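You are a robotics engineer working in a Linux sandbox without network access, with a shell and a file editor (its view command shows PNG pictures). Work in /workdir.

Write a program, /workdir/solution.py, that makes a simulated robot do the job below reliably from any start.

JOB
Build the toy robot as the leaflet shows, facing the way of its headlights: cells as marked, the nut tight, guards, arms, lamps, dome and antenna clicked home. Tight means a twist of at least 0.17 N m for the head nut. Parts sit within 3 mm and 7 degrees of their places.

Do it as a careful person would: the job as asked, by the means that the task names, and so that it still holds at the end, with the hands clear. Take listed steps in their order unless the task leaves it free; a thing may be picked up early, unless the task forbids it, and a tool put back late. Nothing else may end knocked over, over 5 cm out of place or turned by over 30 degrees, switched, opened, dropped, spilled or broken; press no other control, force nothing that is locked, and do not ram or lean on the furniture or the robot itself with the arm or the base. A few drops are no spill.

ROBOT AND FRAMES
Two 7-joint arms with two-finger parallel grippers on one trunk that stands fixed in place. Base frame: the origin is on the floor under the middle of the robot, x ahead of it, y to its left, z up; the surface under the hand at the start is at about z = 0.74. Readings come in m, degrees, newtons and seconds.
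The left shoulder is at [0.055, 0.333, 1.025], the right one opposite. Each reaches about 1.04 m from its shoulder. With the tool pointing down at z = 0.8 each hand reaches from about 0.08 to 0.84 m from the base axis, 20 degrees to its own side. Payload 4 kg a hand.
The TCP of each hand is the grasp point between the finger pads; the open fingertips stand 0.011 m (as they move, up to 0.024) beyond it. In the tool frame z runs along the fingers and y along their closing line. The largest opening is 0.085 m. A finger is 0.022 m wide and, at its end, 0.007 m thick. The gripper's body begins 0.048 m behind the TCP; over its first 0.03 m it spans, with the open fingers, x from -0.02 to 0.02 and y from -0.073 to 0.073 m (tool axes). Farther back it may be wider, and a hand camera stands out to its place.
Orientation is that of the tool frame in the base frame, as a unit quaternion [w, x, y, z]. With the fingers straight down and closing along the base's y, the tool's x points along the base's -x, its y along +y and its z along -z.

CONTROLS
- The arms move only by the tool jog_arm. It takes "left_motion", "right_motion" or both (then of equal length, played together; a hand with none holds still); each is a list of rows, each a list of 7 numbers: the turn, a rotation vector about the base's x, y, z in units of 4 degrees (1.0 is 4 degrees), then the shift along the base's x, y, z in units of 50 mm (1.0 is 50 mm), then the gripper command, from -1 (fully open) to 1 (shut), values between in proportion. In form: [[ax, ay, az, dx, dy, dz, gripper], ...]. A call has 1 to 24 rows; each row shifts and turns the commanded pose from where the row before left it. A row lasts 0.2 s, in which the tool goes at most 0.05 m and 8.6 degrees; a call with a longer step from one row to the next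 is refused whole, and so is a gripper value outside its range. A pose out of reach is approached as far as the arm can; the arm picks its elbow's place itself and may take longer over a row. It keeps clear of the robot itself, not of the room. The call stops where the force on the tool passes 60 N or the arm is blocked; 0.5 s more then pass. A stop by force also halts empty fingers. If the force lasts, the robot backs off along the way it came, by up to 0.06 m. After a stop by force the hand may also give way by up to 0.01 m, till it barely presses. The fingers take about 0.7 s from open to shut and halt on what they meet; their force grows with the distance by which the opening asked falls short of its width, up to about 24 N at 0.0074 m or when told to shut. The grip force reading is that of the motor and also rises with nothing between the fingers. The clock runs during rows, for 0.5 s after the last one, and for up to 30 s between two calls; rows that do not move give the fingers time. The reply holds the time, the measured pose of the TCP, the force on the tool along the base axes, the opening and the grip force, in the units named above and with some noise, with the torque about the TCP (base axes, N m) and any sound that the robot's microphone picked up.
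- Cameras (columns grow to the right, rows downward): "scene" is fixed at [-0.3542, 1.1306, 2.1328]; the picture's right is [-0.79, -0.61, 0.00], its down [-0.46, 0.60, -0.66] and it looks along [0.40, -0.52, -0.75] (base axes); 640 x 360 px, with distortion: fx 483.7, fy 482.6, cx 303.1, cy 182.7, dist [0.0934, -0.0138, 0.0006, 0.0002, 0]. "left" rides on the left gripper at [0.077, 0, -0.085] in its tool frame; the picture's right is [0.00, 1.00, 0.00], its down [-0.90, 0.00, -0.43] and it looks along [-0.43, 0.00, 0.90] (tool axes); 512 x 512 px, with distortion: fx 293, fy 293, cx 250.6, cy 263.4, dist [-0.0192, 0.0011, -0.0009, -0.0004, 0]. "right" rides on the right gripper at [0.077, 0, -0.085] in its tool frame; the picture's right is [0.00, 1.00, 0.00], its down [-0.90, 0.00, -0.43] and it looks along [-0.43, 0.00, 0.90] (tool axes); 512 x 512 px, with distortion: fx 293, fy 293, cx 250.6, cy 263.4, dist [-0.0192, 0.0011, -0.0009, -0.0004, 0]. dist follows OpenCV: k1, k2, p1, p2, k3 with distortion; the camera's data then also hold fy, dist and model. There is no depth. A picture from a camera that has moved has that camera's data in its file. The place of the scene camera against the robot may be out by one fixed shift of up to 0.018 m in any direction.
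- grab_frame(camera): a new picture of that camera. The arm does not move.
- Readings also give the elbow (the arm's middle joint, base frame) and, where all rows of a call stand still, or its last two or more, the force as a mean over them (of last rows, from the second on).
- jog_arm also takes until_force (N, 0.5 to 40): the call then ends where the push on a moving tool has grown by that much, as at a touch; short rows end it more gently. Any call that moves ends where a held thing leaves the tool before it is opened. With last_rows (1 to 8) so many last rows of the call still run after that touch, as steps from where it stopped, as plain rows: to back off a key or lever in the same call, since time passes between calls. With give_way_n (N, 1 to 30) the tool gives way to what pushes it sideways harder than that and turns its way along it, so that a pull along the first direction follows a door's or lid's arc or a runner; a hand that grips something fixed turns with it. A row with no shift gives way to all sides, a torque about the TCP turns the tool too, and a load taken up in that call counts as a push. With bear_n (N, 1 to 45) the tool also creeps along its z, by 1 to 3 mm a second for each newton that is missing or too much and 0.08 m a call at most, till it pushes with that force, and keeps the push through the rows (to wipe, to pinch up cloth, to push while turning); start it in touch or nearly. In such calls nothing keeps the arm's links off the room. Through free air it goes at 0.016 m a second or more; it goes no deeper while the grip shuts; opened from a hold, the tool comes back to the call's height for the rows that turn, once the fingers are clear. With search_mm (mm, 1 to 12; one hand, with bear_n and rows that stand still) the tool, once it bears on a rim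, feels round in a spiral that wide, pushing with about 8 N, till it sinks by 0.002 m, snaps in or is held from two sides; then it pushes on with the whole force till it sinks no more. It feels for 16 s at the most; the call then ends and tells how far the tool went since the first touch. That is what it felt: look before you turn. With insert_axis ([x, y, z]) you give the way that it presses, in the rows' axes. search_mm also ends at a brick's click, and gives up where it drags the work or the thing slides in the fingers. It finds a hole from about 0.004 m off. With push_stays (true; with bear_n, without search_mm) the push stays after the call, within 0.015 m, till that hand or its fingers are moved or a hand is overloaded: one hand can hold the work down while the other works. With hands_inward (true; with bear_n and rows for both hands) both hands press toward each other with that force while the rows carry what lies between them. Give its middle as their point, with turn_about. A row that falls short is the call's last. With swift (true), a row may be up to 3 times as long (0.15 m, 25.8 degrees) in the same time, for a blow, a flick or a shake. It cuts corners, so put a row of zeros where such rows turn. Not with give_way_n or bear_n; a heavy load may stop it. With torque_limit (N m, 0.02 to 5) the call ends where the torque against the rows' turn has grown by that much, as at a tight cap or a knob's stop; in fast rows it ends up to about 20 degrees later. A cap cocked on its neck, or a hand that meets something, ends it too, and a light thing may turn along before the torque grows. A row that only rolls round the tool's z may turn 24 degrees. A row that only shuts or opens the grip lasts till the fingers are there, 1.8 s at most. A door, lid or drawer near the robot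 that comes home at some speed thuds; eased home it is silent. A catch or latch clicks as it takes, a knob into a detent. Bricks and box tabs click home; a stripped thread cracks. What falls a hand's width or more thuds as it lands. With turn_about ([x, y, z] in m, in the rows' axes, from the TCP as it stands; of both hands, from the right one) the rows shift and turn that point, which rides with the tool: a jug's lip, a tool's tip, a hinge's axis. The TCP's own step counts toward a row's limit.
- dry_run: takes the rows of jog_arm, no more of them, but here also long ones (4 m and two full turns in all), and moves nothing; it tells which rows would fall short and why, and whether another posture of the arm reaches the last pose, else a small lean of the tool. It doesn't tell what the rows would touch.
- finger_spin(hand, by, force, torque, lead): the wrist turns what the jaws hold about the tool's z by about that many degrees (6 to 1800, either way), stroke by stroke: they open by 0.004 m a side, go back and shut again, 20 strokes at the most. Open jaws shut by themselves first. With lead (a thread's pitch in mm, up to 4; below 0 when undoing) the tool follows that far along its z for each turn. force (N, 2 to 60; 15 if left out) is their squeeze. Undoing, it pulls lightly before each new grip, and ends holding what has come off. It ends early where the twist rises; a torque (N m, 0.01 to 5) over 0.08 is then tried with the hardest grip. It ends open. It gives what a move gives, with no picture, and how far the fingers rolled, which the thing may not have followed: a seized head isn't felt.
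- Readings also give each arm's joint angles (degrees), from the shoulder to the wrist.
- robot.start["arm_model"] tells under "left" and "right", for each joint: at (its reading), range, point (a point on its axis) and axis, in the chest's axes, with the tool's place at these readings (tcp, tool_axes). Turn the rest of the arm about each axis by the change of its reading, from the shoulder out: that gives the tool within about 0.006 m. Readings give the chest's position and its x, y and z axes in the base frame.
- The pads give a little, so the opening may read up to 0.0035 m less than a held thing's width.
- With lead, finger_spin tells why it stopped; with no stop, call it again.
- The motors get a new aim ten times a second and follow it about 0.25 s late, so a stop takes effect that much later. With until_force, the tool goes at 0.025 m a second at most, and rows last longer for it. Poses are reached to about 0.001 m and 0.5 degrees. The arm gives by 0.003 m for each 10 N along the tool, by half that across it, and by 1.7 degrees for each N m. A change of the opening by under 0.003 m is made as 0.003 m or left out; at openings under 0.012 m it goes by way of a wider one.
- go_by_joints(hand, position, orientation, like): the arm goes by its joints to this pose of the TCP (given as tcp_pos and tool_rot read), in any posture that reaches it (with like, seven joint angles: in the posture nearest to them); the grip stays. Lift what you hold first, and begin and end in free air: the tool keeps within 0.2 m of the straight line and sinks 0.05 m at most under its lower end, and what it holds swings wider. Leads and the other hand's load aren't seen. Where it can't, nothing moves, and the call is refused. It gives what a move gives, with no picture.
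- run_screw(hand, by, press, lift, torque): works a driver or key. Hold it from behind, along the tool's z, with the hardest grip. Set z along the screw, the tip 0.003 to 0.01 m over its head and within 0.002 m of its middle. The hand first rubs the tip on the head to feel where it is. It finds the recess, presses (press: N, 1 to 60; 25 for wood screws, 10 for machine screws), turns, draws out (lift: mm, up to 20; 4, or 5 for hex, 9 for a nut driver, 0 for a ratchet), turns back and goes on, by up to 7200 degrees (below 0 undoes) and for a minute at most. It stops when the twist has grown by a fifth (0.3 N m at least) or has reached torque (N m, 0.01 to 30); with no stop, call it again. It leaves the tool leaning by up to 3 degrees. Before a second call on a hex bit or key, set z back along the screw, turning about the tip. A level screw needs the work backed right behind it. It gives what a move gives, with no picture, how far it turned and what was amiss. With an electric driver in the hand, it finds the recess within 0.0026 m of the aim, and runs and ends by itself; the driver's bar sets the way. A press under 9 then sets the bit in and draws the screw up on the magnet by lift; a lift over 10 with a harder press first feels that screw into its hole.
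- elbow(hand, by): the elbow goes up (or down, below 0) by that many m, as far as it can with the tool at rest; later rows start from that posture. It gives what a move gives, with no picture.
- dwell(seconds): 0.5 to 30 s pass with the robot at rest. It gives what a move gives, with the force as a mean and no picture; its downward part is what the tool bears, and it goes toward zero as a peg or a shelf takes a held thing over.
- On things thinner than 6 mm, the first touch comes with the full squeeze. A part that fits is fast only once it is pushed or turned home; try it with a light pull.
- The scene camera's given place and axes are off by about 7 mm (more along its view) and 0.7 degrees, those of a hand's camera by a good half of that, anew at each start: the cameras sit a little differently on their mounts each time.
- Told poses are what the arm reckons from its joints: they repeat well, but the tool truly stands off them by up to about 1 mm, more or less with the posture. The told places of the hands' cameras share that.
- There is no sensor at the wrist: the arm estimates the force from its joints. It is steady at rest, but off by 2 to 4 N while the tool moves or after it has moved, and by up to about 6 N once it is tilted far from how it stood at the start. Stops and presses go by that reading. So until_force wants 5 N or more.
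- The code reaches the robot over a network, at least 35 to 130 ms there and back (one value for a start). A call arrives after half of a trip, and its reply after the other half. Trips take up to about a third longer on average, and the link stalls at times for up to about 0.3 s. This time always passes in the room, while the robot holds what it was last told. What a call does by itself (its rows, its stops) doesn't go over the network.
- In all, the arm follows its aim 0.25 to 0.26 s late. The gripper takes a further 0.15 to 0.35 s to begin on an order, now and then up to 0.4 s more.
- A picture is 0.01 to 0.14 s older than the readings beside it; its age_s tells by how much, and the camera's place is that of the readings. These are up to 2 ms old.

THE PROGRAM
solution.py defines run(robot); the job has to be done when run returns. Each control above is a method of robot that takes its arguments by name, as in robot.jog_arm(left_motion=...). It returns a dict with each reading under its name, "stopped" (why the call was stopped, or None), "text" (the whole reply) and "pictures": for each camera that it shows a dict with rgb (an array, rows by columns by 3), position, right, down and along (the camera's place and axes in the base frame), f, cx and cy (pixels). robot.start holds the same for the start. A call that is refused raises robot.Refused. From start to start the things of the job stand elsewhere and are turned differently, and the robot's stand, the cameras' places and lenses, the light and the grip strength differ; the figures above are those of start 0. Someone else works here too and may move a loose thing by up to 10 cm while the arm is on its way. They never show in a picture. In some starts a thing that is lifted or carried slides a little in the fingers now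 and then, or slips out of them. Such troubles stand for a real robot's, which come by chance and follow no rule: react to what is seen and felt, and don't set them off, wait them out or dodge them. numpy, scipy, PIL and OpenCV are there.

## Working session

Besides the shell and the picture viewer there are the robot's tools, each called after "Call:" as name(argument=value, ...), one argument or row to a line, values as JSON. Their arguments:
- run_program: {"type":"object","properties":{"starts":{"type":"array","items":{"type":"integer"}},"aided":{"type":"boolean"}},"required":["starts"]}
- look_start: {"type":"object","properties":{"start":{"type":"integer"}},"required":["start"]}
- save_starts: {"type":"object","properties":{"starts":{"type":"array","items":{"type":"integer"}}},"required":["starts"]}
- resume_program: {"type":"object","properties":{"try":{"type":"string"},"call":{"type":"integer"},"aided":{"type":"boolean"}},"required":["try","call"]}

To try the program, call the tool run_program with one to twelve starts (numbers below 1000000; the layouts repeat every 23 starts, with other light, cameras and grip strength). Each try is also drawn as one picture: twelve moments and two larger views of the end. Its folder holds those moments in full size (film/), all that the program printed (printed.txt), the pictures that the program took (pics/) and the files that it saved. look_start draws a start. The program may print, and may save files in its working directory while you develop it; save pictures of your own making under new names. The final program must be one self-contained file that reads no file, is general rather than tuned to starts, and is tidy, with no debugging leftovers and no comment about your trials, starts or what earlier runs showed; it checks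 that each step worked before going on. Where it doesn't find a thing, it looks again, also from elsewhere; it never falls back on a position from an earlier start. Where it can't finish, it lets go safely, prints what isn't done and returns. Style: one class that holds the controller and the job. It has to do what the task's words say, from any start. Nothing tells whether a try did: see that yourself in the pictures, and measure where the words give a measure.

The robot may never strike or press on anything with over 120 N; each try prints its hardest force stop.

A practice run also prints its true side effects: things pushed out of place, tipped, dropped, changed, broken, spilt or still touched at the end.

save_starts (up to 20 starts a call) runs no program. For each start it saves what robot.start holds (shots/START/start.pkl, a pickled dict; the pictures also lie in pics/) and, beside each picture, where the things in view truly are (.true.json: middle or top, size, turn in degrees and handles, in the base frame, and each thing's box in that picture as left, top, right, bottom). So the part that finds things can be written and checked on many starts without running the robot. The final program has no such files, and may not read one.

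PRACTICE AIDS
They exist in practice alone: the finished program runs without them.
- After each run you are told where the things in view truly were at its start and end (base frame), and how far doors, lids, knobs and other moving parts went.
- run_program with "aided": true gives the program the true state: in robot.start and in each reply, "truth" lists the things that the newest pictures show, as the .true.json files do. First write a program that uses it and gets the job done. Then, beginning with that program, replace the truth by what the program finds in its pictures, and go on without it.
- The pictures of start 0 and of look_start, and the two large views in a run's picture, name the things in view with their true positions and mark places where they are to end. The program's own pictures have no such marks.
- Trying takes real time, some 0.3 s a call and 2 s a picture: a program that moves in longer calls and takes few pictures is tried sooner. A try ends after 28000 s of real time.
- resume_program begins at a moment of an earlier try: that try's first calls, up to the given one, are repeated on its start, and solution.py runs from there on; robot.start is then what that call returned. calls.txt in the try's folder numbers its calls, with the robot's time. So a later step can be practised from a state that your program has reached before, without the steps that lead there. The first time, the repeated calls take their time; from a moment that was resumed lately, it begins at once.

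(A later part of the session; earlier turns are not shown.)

```bash
cd /workdir/dev; python lg.py 013_start132 backpack -v | cut -c1-240 | head -50; python lg.py 013_start132 "right guard" -v | cut -c1-240 | head -30
```

```text
##### 013_start132
== backpack  #371 t=608 cpu=67 mb=257
 take backpack right cost 1.3 lean 0/0 open 47 at [0.51 -0.09 0.75] up 0->0 tip [-6. -0. 24.]
 v48 inspect [0.1 1.0 -0.0 | 0.2 -0.0 -0.1] m=1.15 lead 4.2 8.4 plain 
 #390 t=643 {} row 8 (right hand): the held thing left the tool; the commanded pose is now the measured one F=[-1.2 1.5 -0.9] z=902.8 w=0.0 | 
 !! (the backpack slipped out of the fingers) <genexpr>, call
== backpack  #390 t=643 cpu=70 mb=261
 RECOVER backpack [0.53 -0.08 0.86]
 recovered [0.5 -0.09 0.77] merit 1.13
 study backpack
 v51 inspect [-0.8 -0.2 -0.1 | 0.2 0.1 -0.0] m=1.08 lead 1.0 1.0 plain 
 take backpack left cost 4.4 lean 36/54 open 40 at [0.5 -0.09 0.77] up 90->0 tip [5. -7. 25.]
 v52 inspect [0.2 -0.8 -0.0 | -0.1 -0.0 0.0] m=0.90 lead 0.0 1.0 plain 
 SET DOWN backpack [0.38 -0.05 0.75]
 v53 held [-0.3 0.3 0.6 | -0.6 0.3 -0.7] m=0.93 n=142
 v54 inspect [-0.4 0.5 0.2 | -0.1 -0.0 -1.0] m=1.09 lead 0.0 UNSURE 
 study backpack
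 TRAVEL FAILED left [0.34 -0.05 0.9 ] [-47.2 -12.9 70.3 | 23.8 23.9 88.5] [-11.6 56.6 -44.6 124.8 72.1 -17.9 -174.6] [[68.1 25.78 0. 108.34 34.44 41.85 86.7 ]]
 TRAVEL FAILED left [0.44 -0.05 0.9 ] [53.6 -12.9 70.4 | 23.8 -23.7 -86.9] [-11.6 56.6 -44.7 124.8 72. -17.8 -174.6] [[36.89 52.15 0. 56.04 -14.13 91.37 -34.78]]
 TRAVEL FAILED left [0.34 -0.04 0.9 ] [-45.4 0.1 70.4 | 25.9 19.9 74.0] [-11.6 56.6 -44.7 124.8 72. -17.8 -174.6] [[64.59 21.73 0. 115.51 35.97 31.82 101.32]]
 TRAVEL FAILED left [0.44 -0.06 0.9 ] [51.9 -26.0 70.4 | 21.2 -27.7 -101.4] [-11.6 56.6 -44.7 124.8 72. -17.8 -174.6] [[40.4 56.12 0. 47.57 -10.15 98.09 -24.89]]
 TRAVEL FAILED left [0.39 0. 0.9 ] [3.2 37.5 70.4 | 30.4 0.0 0.8] [-11.6 56.6 -44.7 124.8 72. -17.8 -174.6] [[31.65 23.41 0. 112.58 -35.73 36.36 -93.93]]
 TRAVEL FAILED left [0.4 -0. 0.9] [16.3 35.7 70.4 | 30.2 -4.0 -13.8] [-11.6 56.6 -44.7 124.8 72. -17.8 -174.6] [[29.13 27.77 0. 104.69 -33.02 46.37 -81.25]]
 TRAVEL FAILED left [0.39 -0.07 0.91] [3.2 -35.3 78.0 | -0.1 -64.7 -167.1] [-11.6 56.6 -44.7 124.8 72. -17.8 -174.6] [[54.79 41.99 0. 71.43 7.08 76.53 32.95]]
 TRAVEL FAILED left [0.39 -0.03 0.91] [3.2 9.5 78.0 | 42.4 -0.1 0.8] [-11.6 56.6 -44.7 124.8 72. -17.8 -174.6] [[41.64 26.54 0. 100.35 -12.53 45.76 -123.46]]
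 TRAVEL FAILED left [0.35 -0.09 0.9 ] [-32.4 -48.6 70.4 | 14.8 35.7 131.9] [-11.6 56.6 -44.7 124.8 72. -17.8 -174.6] [[67.95 40.46 0. 80.15 23.36 70.81 57.05]]
 TRAVEL FAILED left [0.42 -0.01 0.9 ] [38.9 22.7 70.4 | 28.7 -11.9 -43.1] [-11.6 56.6 -44.7 124.8 72. -17.8 -174.6] [[29.28 37.62 0. 85.81 -25.44 65.71 -61.81]]
 TRAVEL FAILED left [0.34 -0.07 0.9 ] [-40.4 -38.1 70.4 | 18.3 31.8 117.5] [-11.6 56.6 -44.7 124.8 72. -17.8 -174.6] [[69.36 35.4 0. 90.18 27.18 61.46 65.99]]
 TRAVEL FAILED left [0.37 -0.07 0.91] [-12.6 -28.8 78.0 | 20.6 49.5 128.2] [-11.6 56.6 -44.7 124.8 72. -17.8 -174.6] [[58.74 35.17 0. 84.63 13.02 63.69 70.11]]
 take backpack left cost 1.3 lean 0/0 open 47 at [0.38 -0.05 0.75] up 0->0 tip [-6. 0. 24.]
 TRAVEL FAILED left [0.37 -0.05 0.85] [-10.9 -12.6 18.3 | 42.8 41.9 82.5] [-11.6 56.6 -44.7 124.8 72. -17.8 -174.6] [[50.25 36.66 0. 93.52 -0.07 49.7 130.77]]
 !! (the left hand found no way) take, reach
== backpack  #452 t=753 cpu=89 mb=291
 study backpack
 TRAVEL FAILED left [0.34 -0.05 0.9 ] [-47.2 -12.9 70.4 | 23.8 23.9 88.5] [-11.6 56.6 -44.7 124.8 72. -17.8 -174.6] [[68.1 25.78 0. 108.34 34.44 41.85 86.7 ]]
 TRAVEL FAILED left [0.44 -0.05 0.9 ] [53.6 -12.9 70.4 | 23.8 -23.7 -86.9] [-11.6 56.6 -44.7 124.8 72. -17.8 -174.6] [[36.89 52.15 0. 56.04 -14.13 91.37 -34.78]]
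 TRAVEL FAILED left [0.34 -0.04 0.9 ] [-45.4 0.1 70.4 | 25.9 19.9 74.0] [-11.6 56.6 -44.7 124.8 72. -17.8 -174.6] [[64.59 21.73 0. 115.51 35.97 31.82 101.32]]
 TRAVEL FAILED left [0.44 -0.06 0.9 ] [51.9 -26.0 70.4 | 21.2 -27.7 -101.4] [-11.6 56.6 -44.7 124.8 72. -17.8 -174.6] [[40.4 56.12 0. 47.57 -10.15 98.09 -24.89]]
 TRAVEL FAILED left [0.39 0. 0.9 ] [3.2 37.5 70.4 | 30.4 0.0 0.8] [-11.6 56.6 -44.7 124.8 72. -17.8 -174.6] [[31.65 23.41 0. 112.58 -35.73 36.36 -93.93]]
 TRAVEL FAILED left [0.4 -0. 0.9] [16.3 35.7 70.4 | 30.2 -4.0 -13.8] [-11.6 56.6 -44.7 124.8 72. -17.8 -174.6] [[29.13 27.77 0. 104.69 -33.02 46.37 -81.25]]
 TRAVEL FAILED left [0.39 -0.07 0.91] [3.2 -35.3 78.0 | -0.1 -64.7 -167.1] [-11.6 56.6 -44.7 124.8 72. -17.8 -174.6] [[54.79 41.99 0. 71.43 7.08 76.53 32.95]]
 TRAVEL FAILED left [0.39 -0.03 0.91] [3.2 9.5 78.0 | 42.4 -0.1 0.8] [-11.6 56.6 -44.7 124.8 72. -17.8 -174.6] [[41.64 26.54 0. 100.35 -12.53 45.76 -123.46]]
 TRAVEL FAILED left [0.35 -0.09 0.9 ] [-32.4 -48.6 70.4 | 14.8 35.7 131.9] [-11.6 56.6 -44.7 124.8 72. -17.8 -174.6] [[67.95 40.46 0. 80.15 23.36 70.81 57.05]]
 TRAVEL FAILED left [0.42 -0.01 0.9 ] [38.9 22.7 70.4 | 28.7 -11.9 -43.1] [-11.6 56.6 -44.7 124.8 72. -17.8 -174.6] [[29.28 37.62 0. 85.81 -25.44 65.71 -61.81]]
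 TRAVEL FAILED left [0.34 -0.07 0.9 ] [-40.4 -38.1 70.4 | 18.3 31.8 117.5] [-11.6 56.6 -44.7 124.8 72. -17.8 -174.6] [[69.36 35.4 0. 90.18 27.18 61.46 65.99]]
 TRAVEL FAILED left [0.37 -0.07 0.91] [-12.6 -28.8 78.0 | 20.6 49.5 128.2] [-11.6 56.6 -44.7 124.8 72. -17.8 -174.6] [[58.74 35.17 0. 84.63 13.02 63.69 70.11]]
 take backpack right cost 1.3 lean 0/0 open 47 at [0.38 -0.05 0.75] up 0->0 tip [-6. -0. 24.]
 TRAVEL FAILED left [0.4 0.57 1.09] [15.6 606.7 258.0 | 49.0 -28.5 -54.4] [-11.6 56.6 -44.7 124.8 72. -17.8 -174.6] [[-35.38 14.26 0. 81.83 0. 83.91 5.38]]
 TRAVEL FAILED left [0.4 0.57 1.09] [15.6 606.7 258.0 | 49.0 -28.5 -54.4] [-11.6 56.6 -44.7 124.8 72. -17.8 -174.6] [[-35.38 14.26 0. 81.83 0. 83.91 5.38]]
 v55 inspect [-0.6 1.1 -0.1 | 0.0 0.2 0.1] m=0.96 lead 1.5 3.9 plain 
##### 013_start132
== right guard  #78 t=136 cpu=27 mb=223
 take guard right cost 5.7 lean 9/20 open 37 at [0.62 -0.19 0.75] up 29->0 tip [-0. 0. 7.]
 v14 inspect [0.3 0.6 0.2 | -0.0 -0.1 -0.0] m=1.14 lead 5.8 14.3 plain 
 !! (the fingers missed the guard) take, grasp
== right guard  #91 t=162 cpu=34 mb=200
 take guard right cost 5.7 lean 9/20 open 37 at [0.62 -0.19 0.75] up 29->0 tip [-0. 0. 7.]
 v15 inspect [3.4 -0.7 -0.8 | 0.4 -4.1 0.2] m=1.13 lead 4.4 plain 
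 !! (the fingers missed the guard) take, grasp
== right guard  #106 t=190 cpu=38 mb=203
 take guard right cost 3.9 lean 30/18 open 28 at [0.63 -0.19 0.75] up 25->0 tip [13. 0. 9.]
 v16 inspect [4.4 8.1 -16.2 | 5.9 -25.0 -4.0] m=1.02 lead 0.6 UNSURE 
 !! (the guard lies otherwise than planned) take, take
== right guard  #114 t=204 cpu=39 mb=230
 study guard
 v17 inspect [5.9 -7.7 11.3 | -7.3 -0.1 2.2] m=1.16 lead 4.2 9.3 plain 
 take guard right cost 5.5 lean 1/0 open 34 at [0.64 -0.19 0.74] up 1->0 tip [-0. 0. 10.]
 v18 inspect [-0.5 0.4 0.1 | 0.1 0.1 0.0] m=1.17 lead 3.6 9.5 plain 
 SET DOWN guard [0.4 -0.06 0.75]
 v19 held [0.0 -0.1 -0.1 | 0.2 -0.9 -0.1] m=1.08 n=149
 v20 inspect [-0.2 0.5 0.5 | -0.1 -0.4 -0.3] m=1.17 lead 2.9 plain 
 take guard right cost 2.0 lean 9/9 open 34 at [0.4 -0.06 0.75] up 0->0 tip [19. 0. 5.]
 v21 inspect [0.1 -0.1 -0.1 | 0.0 0.1 -0.1] m=1.15 lead 1.7 3.0 plain 
 v22 held [-0.4 -0.0 0.1 | -0.1 -0.3 -0.1] m=1.07 n=123
 v22 toy [-1.2 0.2 0.1 | -0.1 -0.2 0.1] m=1.10 
 v23 held [0.0 -0.0 -0.0 | -0.1 0.0 -0.0] m=1.08 n=122
 v23 toy [0.1 0.3 -0.1 | 0.0 -0.0 -0.0] m=1.10 
 lowered to 1.5  F [-0.5 1.7 4.1]
 #180 t=306 {bear_n: 24} F=[-5.8 -4. 23.4] z=816.5 w=22.6 | heard: snap
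 v24 toy [-0.1 0.2 -0.5 | 0.0 0.0 -0.0] m=1.12 
```

```bash
cd /workdir; wc -l src/*; ls dev | tr '\n' ' '; cat dev/build.py; cat dev/dbg.py
```

```text
   116 src/a_head.py
    98 src/b_kin.py
   123 src/c_mesh.py
   182 src/d_shapes.py
   106 src/e_render.py
    96 src/f_colour.py
   149 src/g_fit.py
   324 src/h_find.py
   428 src/i_room.py
   670 src/j_job.py
  2292 total
P_antenna.pkl P_arm.pkl P_backpack.pkl P_base.pkl P_cell.pkl P_claw.pkl P_cover.pkl P_dome.pkl P_green lamp.pkl P_guard.pkl P_head.pkl P_neck ring.pkl P_nut.pkl P_panel.pkl P_torso.pkl P_waist ring.pkl S.py V.py X.py __pycache__ ba.py build.py c1.py cal1.pkl cmp.py colour.tpl crops.py d1.py d2.py d3.py dall.sh dbg.py det0.pkl det1.pkl det10.pkl det11.pkl det12.pkl det13.pkl det14.pkl det16.pkl det18.pkl det2.pkl det20.pkl det21.pkl det3.pkl det6.pkl det7.pkl det8.pkl det9.pkl dims.py dims0.py dims1.pkl dims2.py dims3.py e1.py e10.py e2.py e3.py e4.py e5.py e6.py e7.py e8.py e9.py ed.py geo.py gmm.py h1.py h10.py h11.py h2.py h3.py h3_guard.pkl h3_held010.pkl h3_held011.pkl h3_lamp.pkl h3a.txt h3b.txt h4.py h5.py h6.py h7.py h8.py h9.py ikfit.py lab.pkl lab.py lab2.pkl lab2.py lab3.pkl lab3.py lab4.py lg.py lib.py lint.py mem.txt mkdet.py montage.py o1.txt o2.txt orth2.py ortho.py p1.py p1a.txt p1b.txt p2.py p3.py p4.py plotc.py py q1.py r1.py r2.py raw.py shapes.tpl src_run012 st.py t1.py t2.py t3.py t9.py tab.py tpl.py tr.py vw.py import glob,sys
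def source(upto='z'):
    return ''.join(open(f).read() for f in sorted(glob.glob('/workdir/src/*.py')) if f.split('/')[-1][0]<=upto)
if __name__=='__main__':
    s=source()
    if len(sys.argv)>1: s+='\n\n'+open(sys.argv[1]).read()
    open('/workdir/solution.py','w').write(s)

import pickle, time, sys, traceback, os, glob
np.set_printoptions(precision=2, suppress=True, linewidth=200)
cv2.setNumThreads(1)
LOG = open('log.txt', 'w', buffering=1)
def say(*a): print(*a, file=LOG)
B = None; CAP = 2150
FAULTS = [('panel', .25)] + [(n, .1) for n in ('left arm', 'right claw', 'green lamp', 'dome', 'antenna', 'backpack', 'nut')]
LAST = {}
def _spy(name):
    plain = globals()[name]
    def logged(*a, **k):
        f = plain(*a, **k); LAST.setdefault(name, []).append(Record(**{q: v for q, v in vars(f).items() if q != 'views'})); del LAST[name][:-30]
        return f
    globals()[name] = logged
for _n in ('fit', 'identify', 'on_seat', 'best_press', 'search', 'judged', 'in_fingers'): _spy(_n)
def d6(A, Bb, frame=None):
    d = offset(A, Bb); R = np.eye(3) if frame is None else frame[:3, :3]
    return '[%.1f %.1f %.1f | %.1f %.1f %.1f]' % (*(d[:3] @ R * 1000), *np.degrees(d[3:] @ R))
class Spy:
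    def __init__(self, robot): self.real, self.start, self.Refused, self.n, self.hand = robot, robot.start, robot.Refused, 0, 'left'
    def __getattr__(me, name):
        def f(**k):
            try: r = getattr(me.real, name)(**k)
            except me.Refused as e: say('      REFUSED', name, e); raise
            me.n += 1; t = r['text']
            if r.get('time', 0) > CAP: raise TimeoutError('cap')
            if name == 'grab_frame': return r
            extra = [l for l in t.split('\n') if not any(l.startswith(k) for k in ('time', 'left_', 'right_', 'chest', 'truth', 'left joints', 'right joints', 'stopped in'))]
            if name != 'dwell': me.hand = k.get('hand') or ('left' if 'left_motion' in k else 'right')
            h = me.hand
            if r['stopped'] or name not in ('jog_arm', 'dwell', 'elbow') or 'bear_n' in k or 'heard' in t or 'leant' in t:
                st = (r['stopped'] or '').replace('the force on the tool changed by as much as was asked; the commanded pose now lies on the row\'s line, as far along as the tool got', 'touch').replace('stopped in ', '')
                say('      #%d t=%.0f %s %s %s F=%s z=%.1f w=%.1f | %s' % (me.n, r['time'], name, {q: v for q, v in k.items() if 'motion' not in q and q != 'insert_axis'}, st, np.array(r[h + '_contact_force']), r[h + '_tcp_pos'][2] * 1000, r[h + '_grip_width'] * 1000, ' '.join(extra)[:400]))
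            return r
        return f
class Pick(pickle.Pickler):
    def persistent_id(self, o):
        if isinstance(o, Record):
            for n, k in KINDS.items():
                if o is k: return 'K' + n
            if o is LEAFLET: return 'L'
            if o is STANDS: return 'S'
            if o is LEAFLET_FOOT: return 'F'
            if hasattr(o, 'image'): return 'V'
class Unpick(pickle.Unpickler):
    def persistent_load(self, i): return KINDS[i[1:]] if i[0] == 'K' else {'L': LEAFLET, 'S': STANDS, 'F': LEAFLET_FOOT, 'V': None}[i]
class Dbg(ToyBuilder):
    cur = 'survey'; nv = 0; resumed = None
    def look(self, hand):
        v = super().look(hand); self.nv += 1; v.n = self.nv; v.width = self.width(hand)
        cv2.imwrite('v%03d.png' % v.n, v.image[:, :, ::-1]); self.keep(v, 'look', self.held)
        return v
    def keep(self, v, tag, focus):
        if not hasattr(v, 'n'): return
        parts = [(p.kind.name, p.T, p is focus) for p in self.parts if p.T is not None]
        for f in glob.glob('v%03d_look.pkl' % v.n): os.remove(f)
        pickle.dump(dict(tag=self.cur + ' ' + tag, camera=v.camera, tool=v.tool, told=v.told, focal=v.focal, centre=v.centre, white=v.white, hand=v.hand, hold0=getattr(v, 'hold0', None), width=v.width, parts=parts, toy={k: p.T for k, p in self.toy.items()}, fixtures=[self.leaflet[0][1], self.mat] if self.leaflet else [], truth=self.state.get('truth')), open('v%03d_%s.pkl' % (v.n, tag), 'wb'))
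    def recover(self, part):
        say('    RECOVER', part.kind.name, part.last); super().recover(part); say('    recovered', part.T[:3, 3], 'merit %.2f' % LAST['search'][-1].merit if LAST.get('search') else '')
    def travel(self, hand, goal, opening=0.085):
        r = super().travel(hand, goal, opening)
        if not r: say('    TRAVEL FAILED', hand, goal[:3, 3], d6(goal, self.tool(hand)), self.joints(hand), postures(hand, goal))
        return r
    faults = None; armed = 0
    def jog(self, hand, poses):
        if self.armed and self.held and self.held.hand == hand:
            if len(poses) < self.armed: self.armed -= len(poses)
            else:
                k, self.armed = self.armed, 0; super().jog(hand, poses[:k])
                say('  INJECTED DROP z=%.0f' % (self.tool(hand)[2, 3] * 1000)); self.grip(hand, self.held.width + 0.012); self.call('dwell', seconds=0.5); self.grip(hand, 0); poses = poses[k:]
        return super().jog(hand, poses)
    def survey(self):
        if self.resumed: return
        self.rng = np.random.default_rng(int(self.state['pictures']['left']['rgb'][::7, ::7].sum()))
        self.faults = [n for n, p in FAULTS if self.rng.random() < p] if self.state.get('truth') else []; say('faults', self.faults)
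        super().survey(); say('survey t=%.0f cpu=%.0f' % (self.state['time'], time.process_time()), 'base', self.toy['base'].T[:2, 3], round(heading(self.toy['base'].T)), 'missing', [p.kind.name for p in self.parts if p.T is None], 'unsure', [p.kind.name for p in self.parts if not p.plain])
    def persist(self, step):
        if self.resumed:
            if step.label != self.resumed: return True
            self.resumed = None
        return super().persist(step)
    def mount(self, step):
        with open('state_%04d.pkl' % self.robot.n, 'wb') as f: Pick(f).dump({k: v for k, v in vars(self).items() if k not in ('robot', 'setbacks', 'state')} | dict(clock=self.state['time'], tcp=self.state['left_tcp_pos'], joints0={h: self.joints(h) for h in HANDS}, ncalls=self.robot.n))
        try: r = super().mount(step)
        except Exception as e:
            say('  !! SETBACK', repr(e), [f.name for f in traceback.extract_tb(e.__traceback__)][2:]); raise
        if not r: say('  !! AGAIN')
        return r
    def take(self, part, move):
        a, b = move.start @ move.hold, move.goal @ move.hold
        say('  take %s%s %s cost %.1f lean %.0f/%.0f open %.0f at %s up %.0f->%.0f tip %s' % (part.kind.name, ' TO HAND' * hasattr(move, 'onward'), move.hand, move.cost, angle(a[:3, 2], -UP), angle(b[:3, 2], -UP), move.opening * 1000, part.T[:3, 3], angle(move.start[:3, 2], UP), angle(move.goal[:3, 2], UP), (moved(move.hold, finger_tip(move.width) * UP) * 1000).round()))
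        super().take(part, move); say('  taken w=%.1f/%.1f' % (self.width(move.hand) * 1000, move.width * 1000))
        if self.faults and self.cur in self.faults: self.faults.remove(self.cur); self.armed = int(self.rng.integers(*((8, 22) if self.cur == 'panel' else (2, 16))))
    def set_down(self, goal):
        say('  SET DOWN', self.held.kind.name, goal[:3, 3]); super().set_down(goal)
    def study(self, part):
        if not part.plain: say('    study', part.kind.name)
        super().study(part)
    def inspect(self, part, view):
        T = part.T; LAST.pop('identify', 0)
        try: super().inspect(part, view)
        finally:
            i = LAST['identify']
            say('    v%d inspect' % view.n, part.T is not None and d6(part.T, T), 'm=%.2f' % i[0].merit, 'lead', ' '.join('%.1f' % f.lead for f in i), 'plain' if part.plain else 'UNSURE', 'ALONE' if len(i) > 1 and len(part.views) == 1 else ''); self.keep(view, 'inspect', part)
    def regard_held(self, view, doubt=False):
        part = self.held; h = part.hold; c = shift(part.kind.shape.centre); view.hold0 = h
        try: super().regard_held(view, doubt)
        finally:
            f = LAST['in_fingers'][-1]
            say('    v%d held %s m=%.2f n=%d' % (view.n, d6(inverse(part.hold) @ c, inverse(h) @ c), f.merit, f.seen)); self.keep(view, 'held', part)
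    def track(self, view, parent):
        T = self.toy['base'].T; P = inverse(T) @ parent.T; LAST['judged'] = []
        try: super().track(view, parent)
        except RuntimeError: say('    v%d toy LOST' % view.n); raise
        T2 = self.toy['base'].T; F = LAST['judged']
        say('    v%d toy %s m=%.2f' % (view.n, d6(T2, T, T), F[0].merit), ('parent %s m=%.2f' % (d6(inverse(T2) @ parent.T, P), LAST['fit'][-1].match)) if parent is not self.toy['base'] else '')
        if self.held: self.keep(view, 'held', self.held)
    def lower(self, step, peck):
        super().lower(step, peck); say('  lowered to %.1f' % (self.height(step) * 1000), 'peck', peck * 1000, 'F', np.array(self.state[self.held.hand + '_contact_force']))
    def press(self, step, part):
        say('  PRESS'); r = super().press(step, part); p = LAST['best_press'][-1]; say('  pressed', part.fast, p.hand, 'cost %.1f lean %.0f' % (p.cost, angle(p.tool[:3, 2], -UP))); return r
    def retake(self, step, part):
        say('  RETAKE'); return super().retake(step, part)
    def measure(self, step, views):
        f = super().measure(step, views); part = self.toy[step.label]; seat = nearest_alike(part.kind, self.toy[step.parent].T @ step.seat, f.T)
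        if self.cur != 'review' or f.merit < .7 or not f.home:
            say('  v%d CHECK %s home=%s fast=%s %s m=%.2f lead %.1f ev %.0f' % (views[-1].n, step.label, f.home, part.fast, d6(f.T, seat, self.toy['base'].T), f.merit, f.lead, f.evidence))
        if self.cur != 'review': T = part.T; part.T = f.T; self.keep(views[-1], 'check', part); part.T = T
        return f
    def review(self):
        self.cur = 'review'; say('== review  #%d t=%.0f' % (self.robot.n, self.state['time'])); r = super().review()
        say('  REVIEW', [s.label for s in r]); return r

def run(robot):
    global B
    B = Dbg(Spy(robot))
    if robot.start['time'] > 1:
        best = None
        for f in sorted(glob.glob('/workdir/runs/*/state_*.pkl')):
            try: d = Unpick(open(f, 'rb')).load()
            except Exception: continue
            miss = sum(np.abs(d['joints0'][h] - B.joints(h)).sum() for h in HANDS) + abs(d['clock'] - robot.start['time']) / 50
            if best is None or miss < best[0]: best = miss, f, d
        say('resumed from', best[:2]); vars(B).update(best[2]); B.resumed = B.cur; B.robot.n = B.ncalls
        for p in B.parts: p.views = []
    try: left = B.build(); print('LEFT', left)
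    except Exception as e: say(traceback.format_exc()); print('EXC', B.cur, repr(e))
    print('t=%.0f cpu=%.0f' % (B.state['time'], time.process_time())); say('== end t=%.0f' % B.state['time'])
```

```bash
cd /workdir; cat src/a_head.py src/b_kin.py
```

```text
"""Builds the toy robot of the leaflet with two arms and their hand cameras."""
import contextlib
import functools
import itertools
from types import SimpleNamespace as Record

import cv2
import numpy as np
from scipy import linalg, ndimage
from scipy.sparse.csgraph import dijkstra
from scipy.spatial.distance import cdist
from scipy.spatial.transform import Rotation

MM = 0.001
UP = np.array([0.0, 0.0, 1.0])
HANDS = ("left", "right")
OTHER = {"left": "right", "right": "left"}
TABLE_TOP, MAT_TOP = 0.740, 0.748


# ---------------------------------------------------------------- rigid poses (4 x 4, metres)

def unit(v):
    v = np.asarray(v, float)
    return v / np.maximum(np.linalg.norm(v, axis=-1, keepdims=True), 1e-12)


def turn(axis, degrees):
    """Pose(s) turned about the coordinate axis 0, 1 or 2."""
    a = np.radians(degrees)
    T = np.tile(np.eye(4), np.shape(a) + (1, 1))
    i, j = (axis + 1) % 3, (axis + 2) % 3
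    T[..., i, i] = T[..., j, j] = np.cos(a)
    T[..., j, i], T[..., i, j] = np.sin(a), -np.sin(a)
    return T


def shift(x, y=None, z=None):
    T = np.eye(4)
    T[:3, 3] = x if y is None else (x, y, z)
    return T


def pose(position, rotation):
    T = shift(position)
    T[:3, :3] = rotation[:3, :3]
    return T


def inverse(T):
    return np.linalg.inv(T)


def moved(T, points):
    return np.asarray(points) @ np.swapaxes(T[..., :3, :3], -1, -2) + (T[:3, 3] if T.ndim == 2 else T[:, None, :3, 3])


def nudged(T, step):
    """T shifted, and turned about its own origin, along the world's axes."""
    return pose(T[:3, 3] + step[:3], Rotation.from_rotvec(step[3:]).as_matrix() @ T[:3, :3])


def offset(A, B):
    """The step for which nudged(B, step) is A."""
    return np.r_[A[:3, 3] - B[:3, 3], Rotation.from_matrix(A[:3, :3] @ B[:3, :3].T).as_rotvec()]


def apart(A, B):
    """Distance and angle in degrees between two poses."""
    step = offset(A, B)
    return np.linalg.norm(step[:3]), np.degrees(np.linalg.norm(step[3:]))


def angle(a, b):
    return np.degrees(np.arccos(np.clip(np.sum(unit(a) * unit(b), axis=-1), -1, 1)))


def aligning(a, b):
    """The least turn that takes direction a to direction b."""
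    return pose(np.zeros(3), Rotation.align_vectors([unit(b)], [unit(a)])[0].as_matrix())


def bearing(direction):
    return np.degrees(np.arctan2(direction[1], direction[0]))


def heading(T):
    return bearing(T[:, 0])


def levelled(T):
    """The pose that stands upright on the mat where T is."""
    return pose(np.r_[T[:2, 3], MAT_TOP], turn(2, heading(T)))


def slope(yaw, descent):
    """The direction towards yaw that goes down by so many degrees."""
    return (turn(2, yaw) @ turn(1, descent))[:3, 0]


def downward(yaw, lean=0.0):
    """The tool pointing down with its camera looking towards yaw; it leans that way too."""
    return turn(2, yaw) @ turn(1, 180.0 - lean)


def eased(rows):
    """Shares of a way for steps of at most one of its rows, shorter at the two ends."""
    count = int(np.ceil(rows + 1e-6))
    return np.r_[0.35, 1:count, count - 0.35, count] / count if count > 1 else np.ones(1)


def between(A, B, stride):
    """Poses on the straight way from A to B."""
    distance, degrees = apart(B, A)
    return [nudged(A, share * offset(B, A)) for share in eased(max(distance / stride, degrees / 8))]


# ---------------------------------------------------------------- the arms' kinematics

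SIDE = {"left": 1.0, "right": -1.0}
JOINT_LOW = np.array([-175.0, -126.0, -175.0, 2.0, -175.0, -117.0, -175.0])
JOINT_HIGH = np.array([175.0, 126.0, 175.0, 145.0, 175.0, 117.0, 175.0])
UPPER_ARM, FOREARM, WRIST_TO_TCP = 0.4208, 0.3143, 0.3095
MOUNT = pose([0.0769, 0, -0.0847], Rotation.from_euler("zy", [90, -25.5], degrees=True).as_matrix())


def shoulder(hand):
    return np.array([0.06, 0.33 * SIDE[hand], 1.025])


def joint_signs(hand):
    s = SIDE[hand]
    return np.array([-s, 1, s, 1, s, 1, s])


def forward(hand, joints):
    """Tool poses, elbows and wrists for rows of joint angles."""
    s = SIDE[hand]
    a = np.atleast_2d(joints) * joint_signs(hand)
    T = shift(shoulder(hand)) @ turn(2, a[:, 0]) @ turn(1, a[:, 1]) @ shift(0, 0.0117 * s, 0) @ turn(2, a[:, 2])
    T = T @ shift(0, 0, UPPER_ARM) @ turn(1, a[:, 3])
    elbow = T[:, :3, 3]
    T = T @ shift(0, -0.0129 * s, FOREARM) @ turn(2, a[:, 4]) @ turn(1, a[:, 5])
    return T @ shift(0, 0, WRIST_TO_TCP) @ turn(2, a[:, 6] + 180), elbow, T[:, :3, 3]


def postures(hand, tools):
    """The joint angles that reach the poses with the elbow up; NaN where there are none."""
    tools = np.reshape(tools, (-1, 4, 4))
    wrist = tools[:, :3, 3] - WRIST_TO_TCP * tools[:, :3, 2]
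    aim = wrist - shoulder(hand)
    for _ in range(3):
        reach = np.linalg.norm(aim, axis=1, keepdims=True)
        along = aim / reach
        cosine = (UPPER_ARM ** 2 + reach ** 2 - FOREARM ** 2) / (2 * UPPER_ARM * reach)
        near = np.clip(cosine, -0.9999, 0.9999)
        upper = near * along + np.sqrt(1 - near ** 2) * np.cross(along, unit(np.cross(UP, along)))
        a = np.zeros((len(tools), 7))
        a[:, 0] = np.degrees(np.arctan2(along[:, 1], along[:, 0]))
        a[:, 1] = np.degrees(np.arctan2(np.sum(upper[:, :2] * unit(along[:, :2]), axis=1), upper[:, 2]))
        a[:, 3] = angle(upper, aim - UPPER_ARM * upper)
        aim = aim + wrist - forward(hand, a * joint_signs(hand))[2]
    R = np.swapaxes(turn(2, a[:, 0]) @ turn(1, a[:, 1] + a[:, 3]), 1, 2) @ tools
    a[:, 4] = np.degrees(np.arctan2(R[:, 1, 2], R[:, 0, 2]))
    a[:, 5] = np.degrees(np.arccos(np.clip(R[:, 2, 2], -1, 1)))
    a[:, 6] = np.degrees(np.arctan2(-R[:, 2, 1], R[:, 2, 0]))
    a[np.abs(cosine[:, 0]) > 0.9999] = np.nan
    return a * joint_signs(hand)


def relaxed(hand, tool):
    """A tool pose, leaned a little if the arm would be stretched out at it."""
    axis = unit(np.cross(tool[:3, 2], tool[:3, 3] - shoulder(hand)))
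    tools = [nudged(tool, np.r_[0, 0, 0, np.radians(lean) * axis]) for lean in (0, 3, 6, 9)]
    return tools[np.argmax(np.r_[postures(hand, tools[:-1])[:, 3] > 20, True])]


def skeleton(hand, joints):
    """Points of the arm for rows of joint angles: seven of its links (the fifth is the elbow), the wrist, and the hand."""
    tool, elbow, wrist = forward(hand, joints)
    links = [shoulder(hand) + k * (elbow - shoulder(hand)) / 4 for k in range(5)] + [elbow + k * (wrist - elbow) / 3 for k in (1, 2, 3)]
    return np.concatenate([np.stack(links, 1), moved(tool, [(0, 0, -0.2), (0, 0, -0.1), (0, 0, 0), MOUNT[:3, 3]])], axis=1)


def swivel(hand, joints):
    """How far the elbow has swung from its highest place, in degrees."""
    _, elbow, wrist = forward(hand, joints)
    along, upper = unit(wrist[0] - shoulder(hand)), elbow[0] - shoulder(hand)
    across = unit(np.cross(UP, along))
    return np.degrees(np.arctan2(upper @ across, upper @ np.cross(along, across)))


def follow(hand, joints, tools):
    """The postures of an arm that follows the poses with the least motion of its joints."""
    track, probe = [], np.r_[np.zeros((1, 7)), 0.01 * np.eye(7)]
    for goal in list(tools) + [tools[-1]]:
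        T = forward(hand, joints + probe)[0]
        spin = T[1:, :3, :3] @ T[0, :3, :3].T
        slopes = np.c_[T[1:, :3, 3] - T[0, :3, 3], spin[:, 2, 1], spin[:, 0, 2], spin[:, 1, 0]].T / 0.01
        joints = joints + slopes.T @ np.linalg.solve(slopes @ slopes.T + 1e-9 * np.eye(6), offset(goal, T[0]))
        track.append(joints)
    track = np.array(track[:-2] + track[-1:])
    track[np.linalg.norm(forward(hand, track)[0][:, :3, 3] - np.array(tools)[:, :3, 3], axis=1) > 0.02] = np.nan
    return track


def sweep(hand, first, last):
    """Tool poses, at most a row apart, of an arm that goes straight by its joints from one posture to another."""
    shares = np.linspace(0, 1, 17)
    tools = forward(hand, first + np.outer(shares, last - first))[0]
    ways = np.linalg.norm(np.diff(tools[:, :3, 3], axis=0), axis=1)
    turns = np.degrees(Rotation.from_matrix(tools[1:, :3, :3] @ np.swapaxes(tools[:-1, :3, :3], 1, 2)).magnitude())
    rows = np.r_[0, np.cumsum(np.maximum(np.maximum(ways / 0.036, turns / 7.8), np.abs(last - first).max() / 160 + 1e-6))]
    return forward(hand, first + np.outer(np.interp(eased(rows[-1]) * rows[-1], rows, shares), last - first))[0]
```

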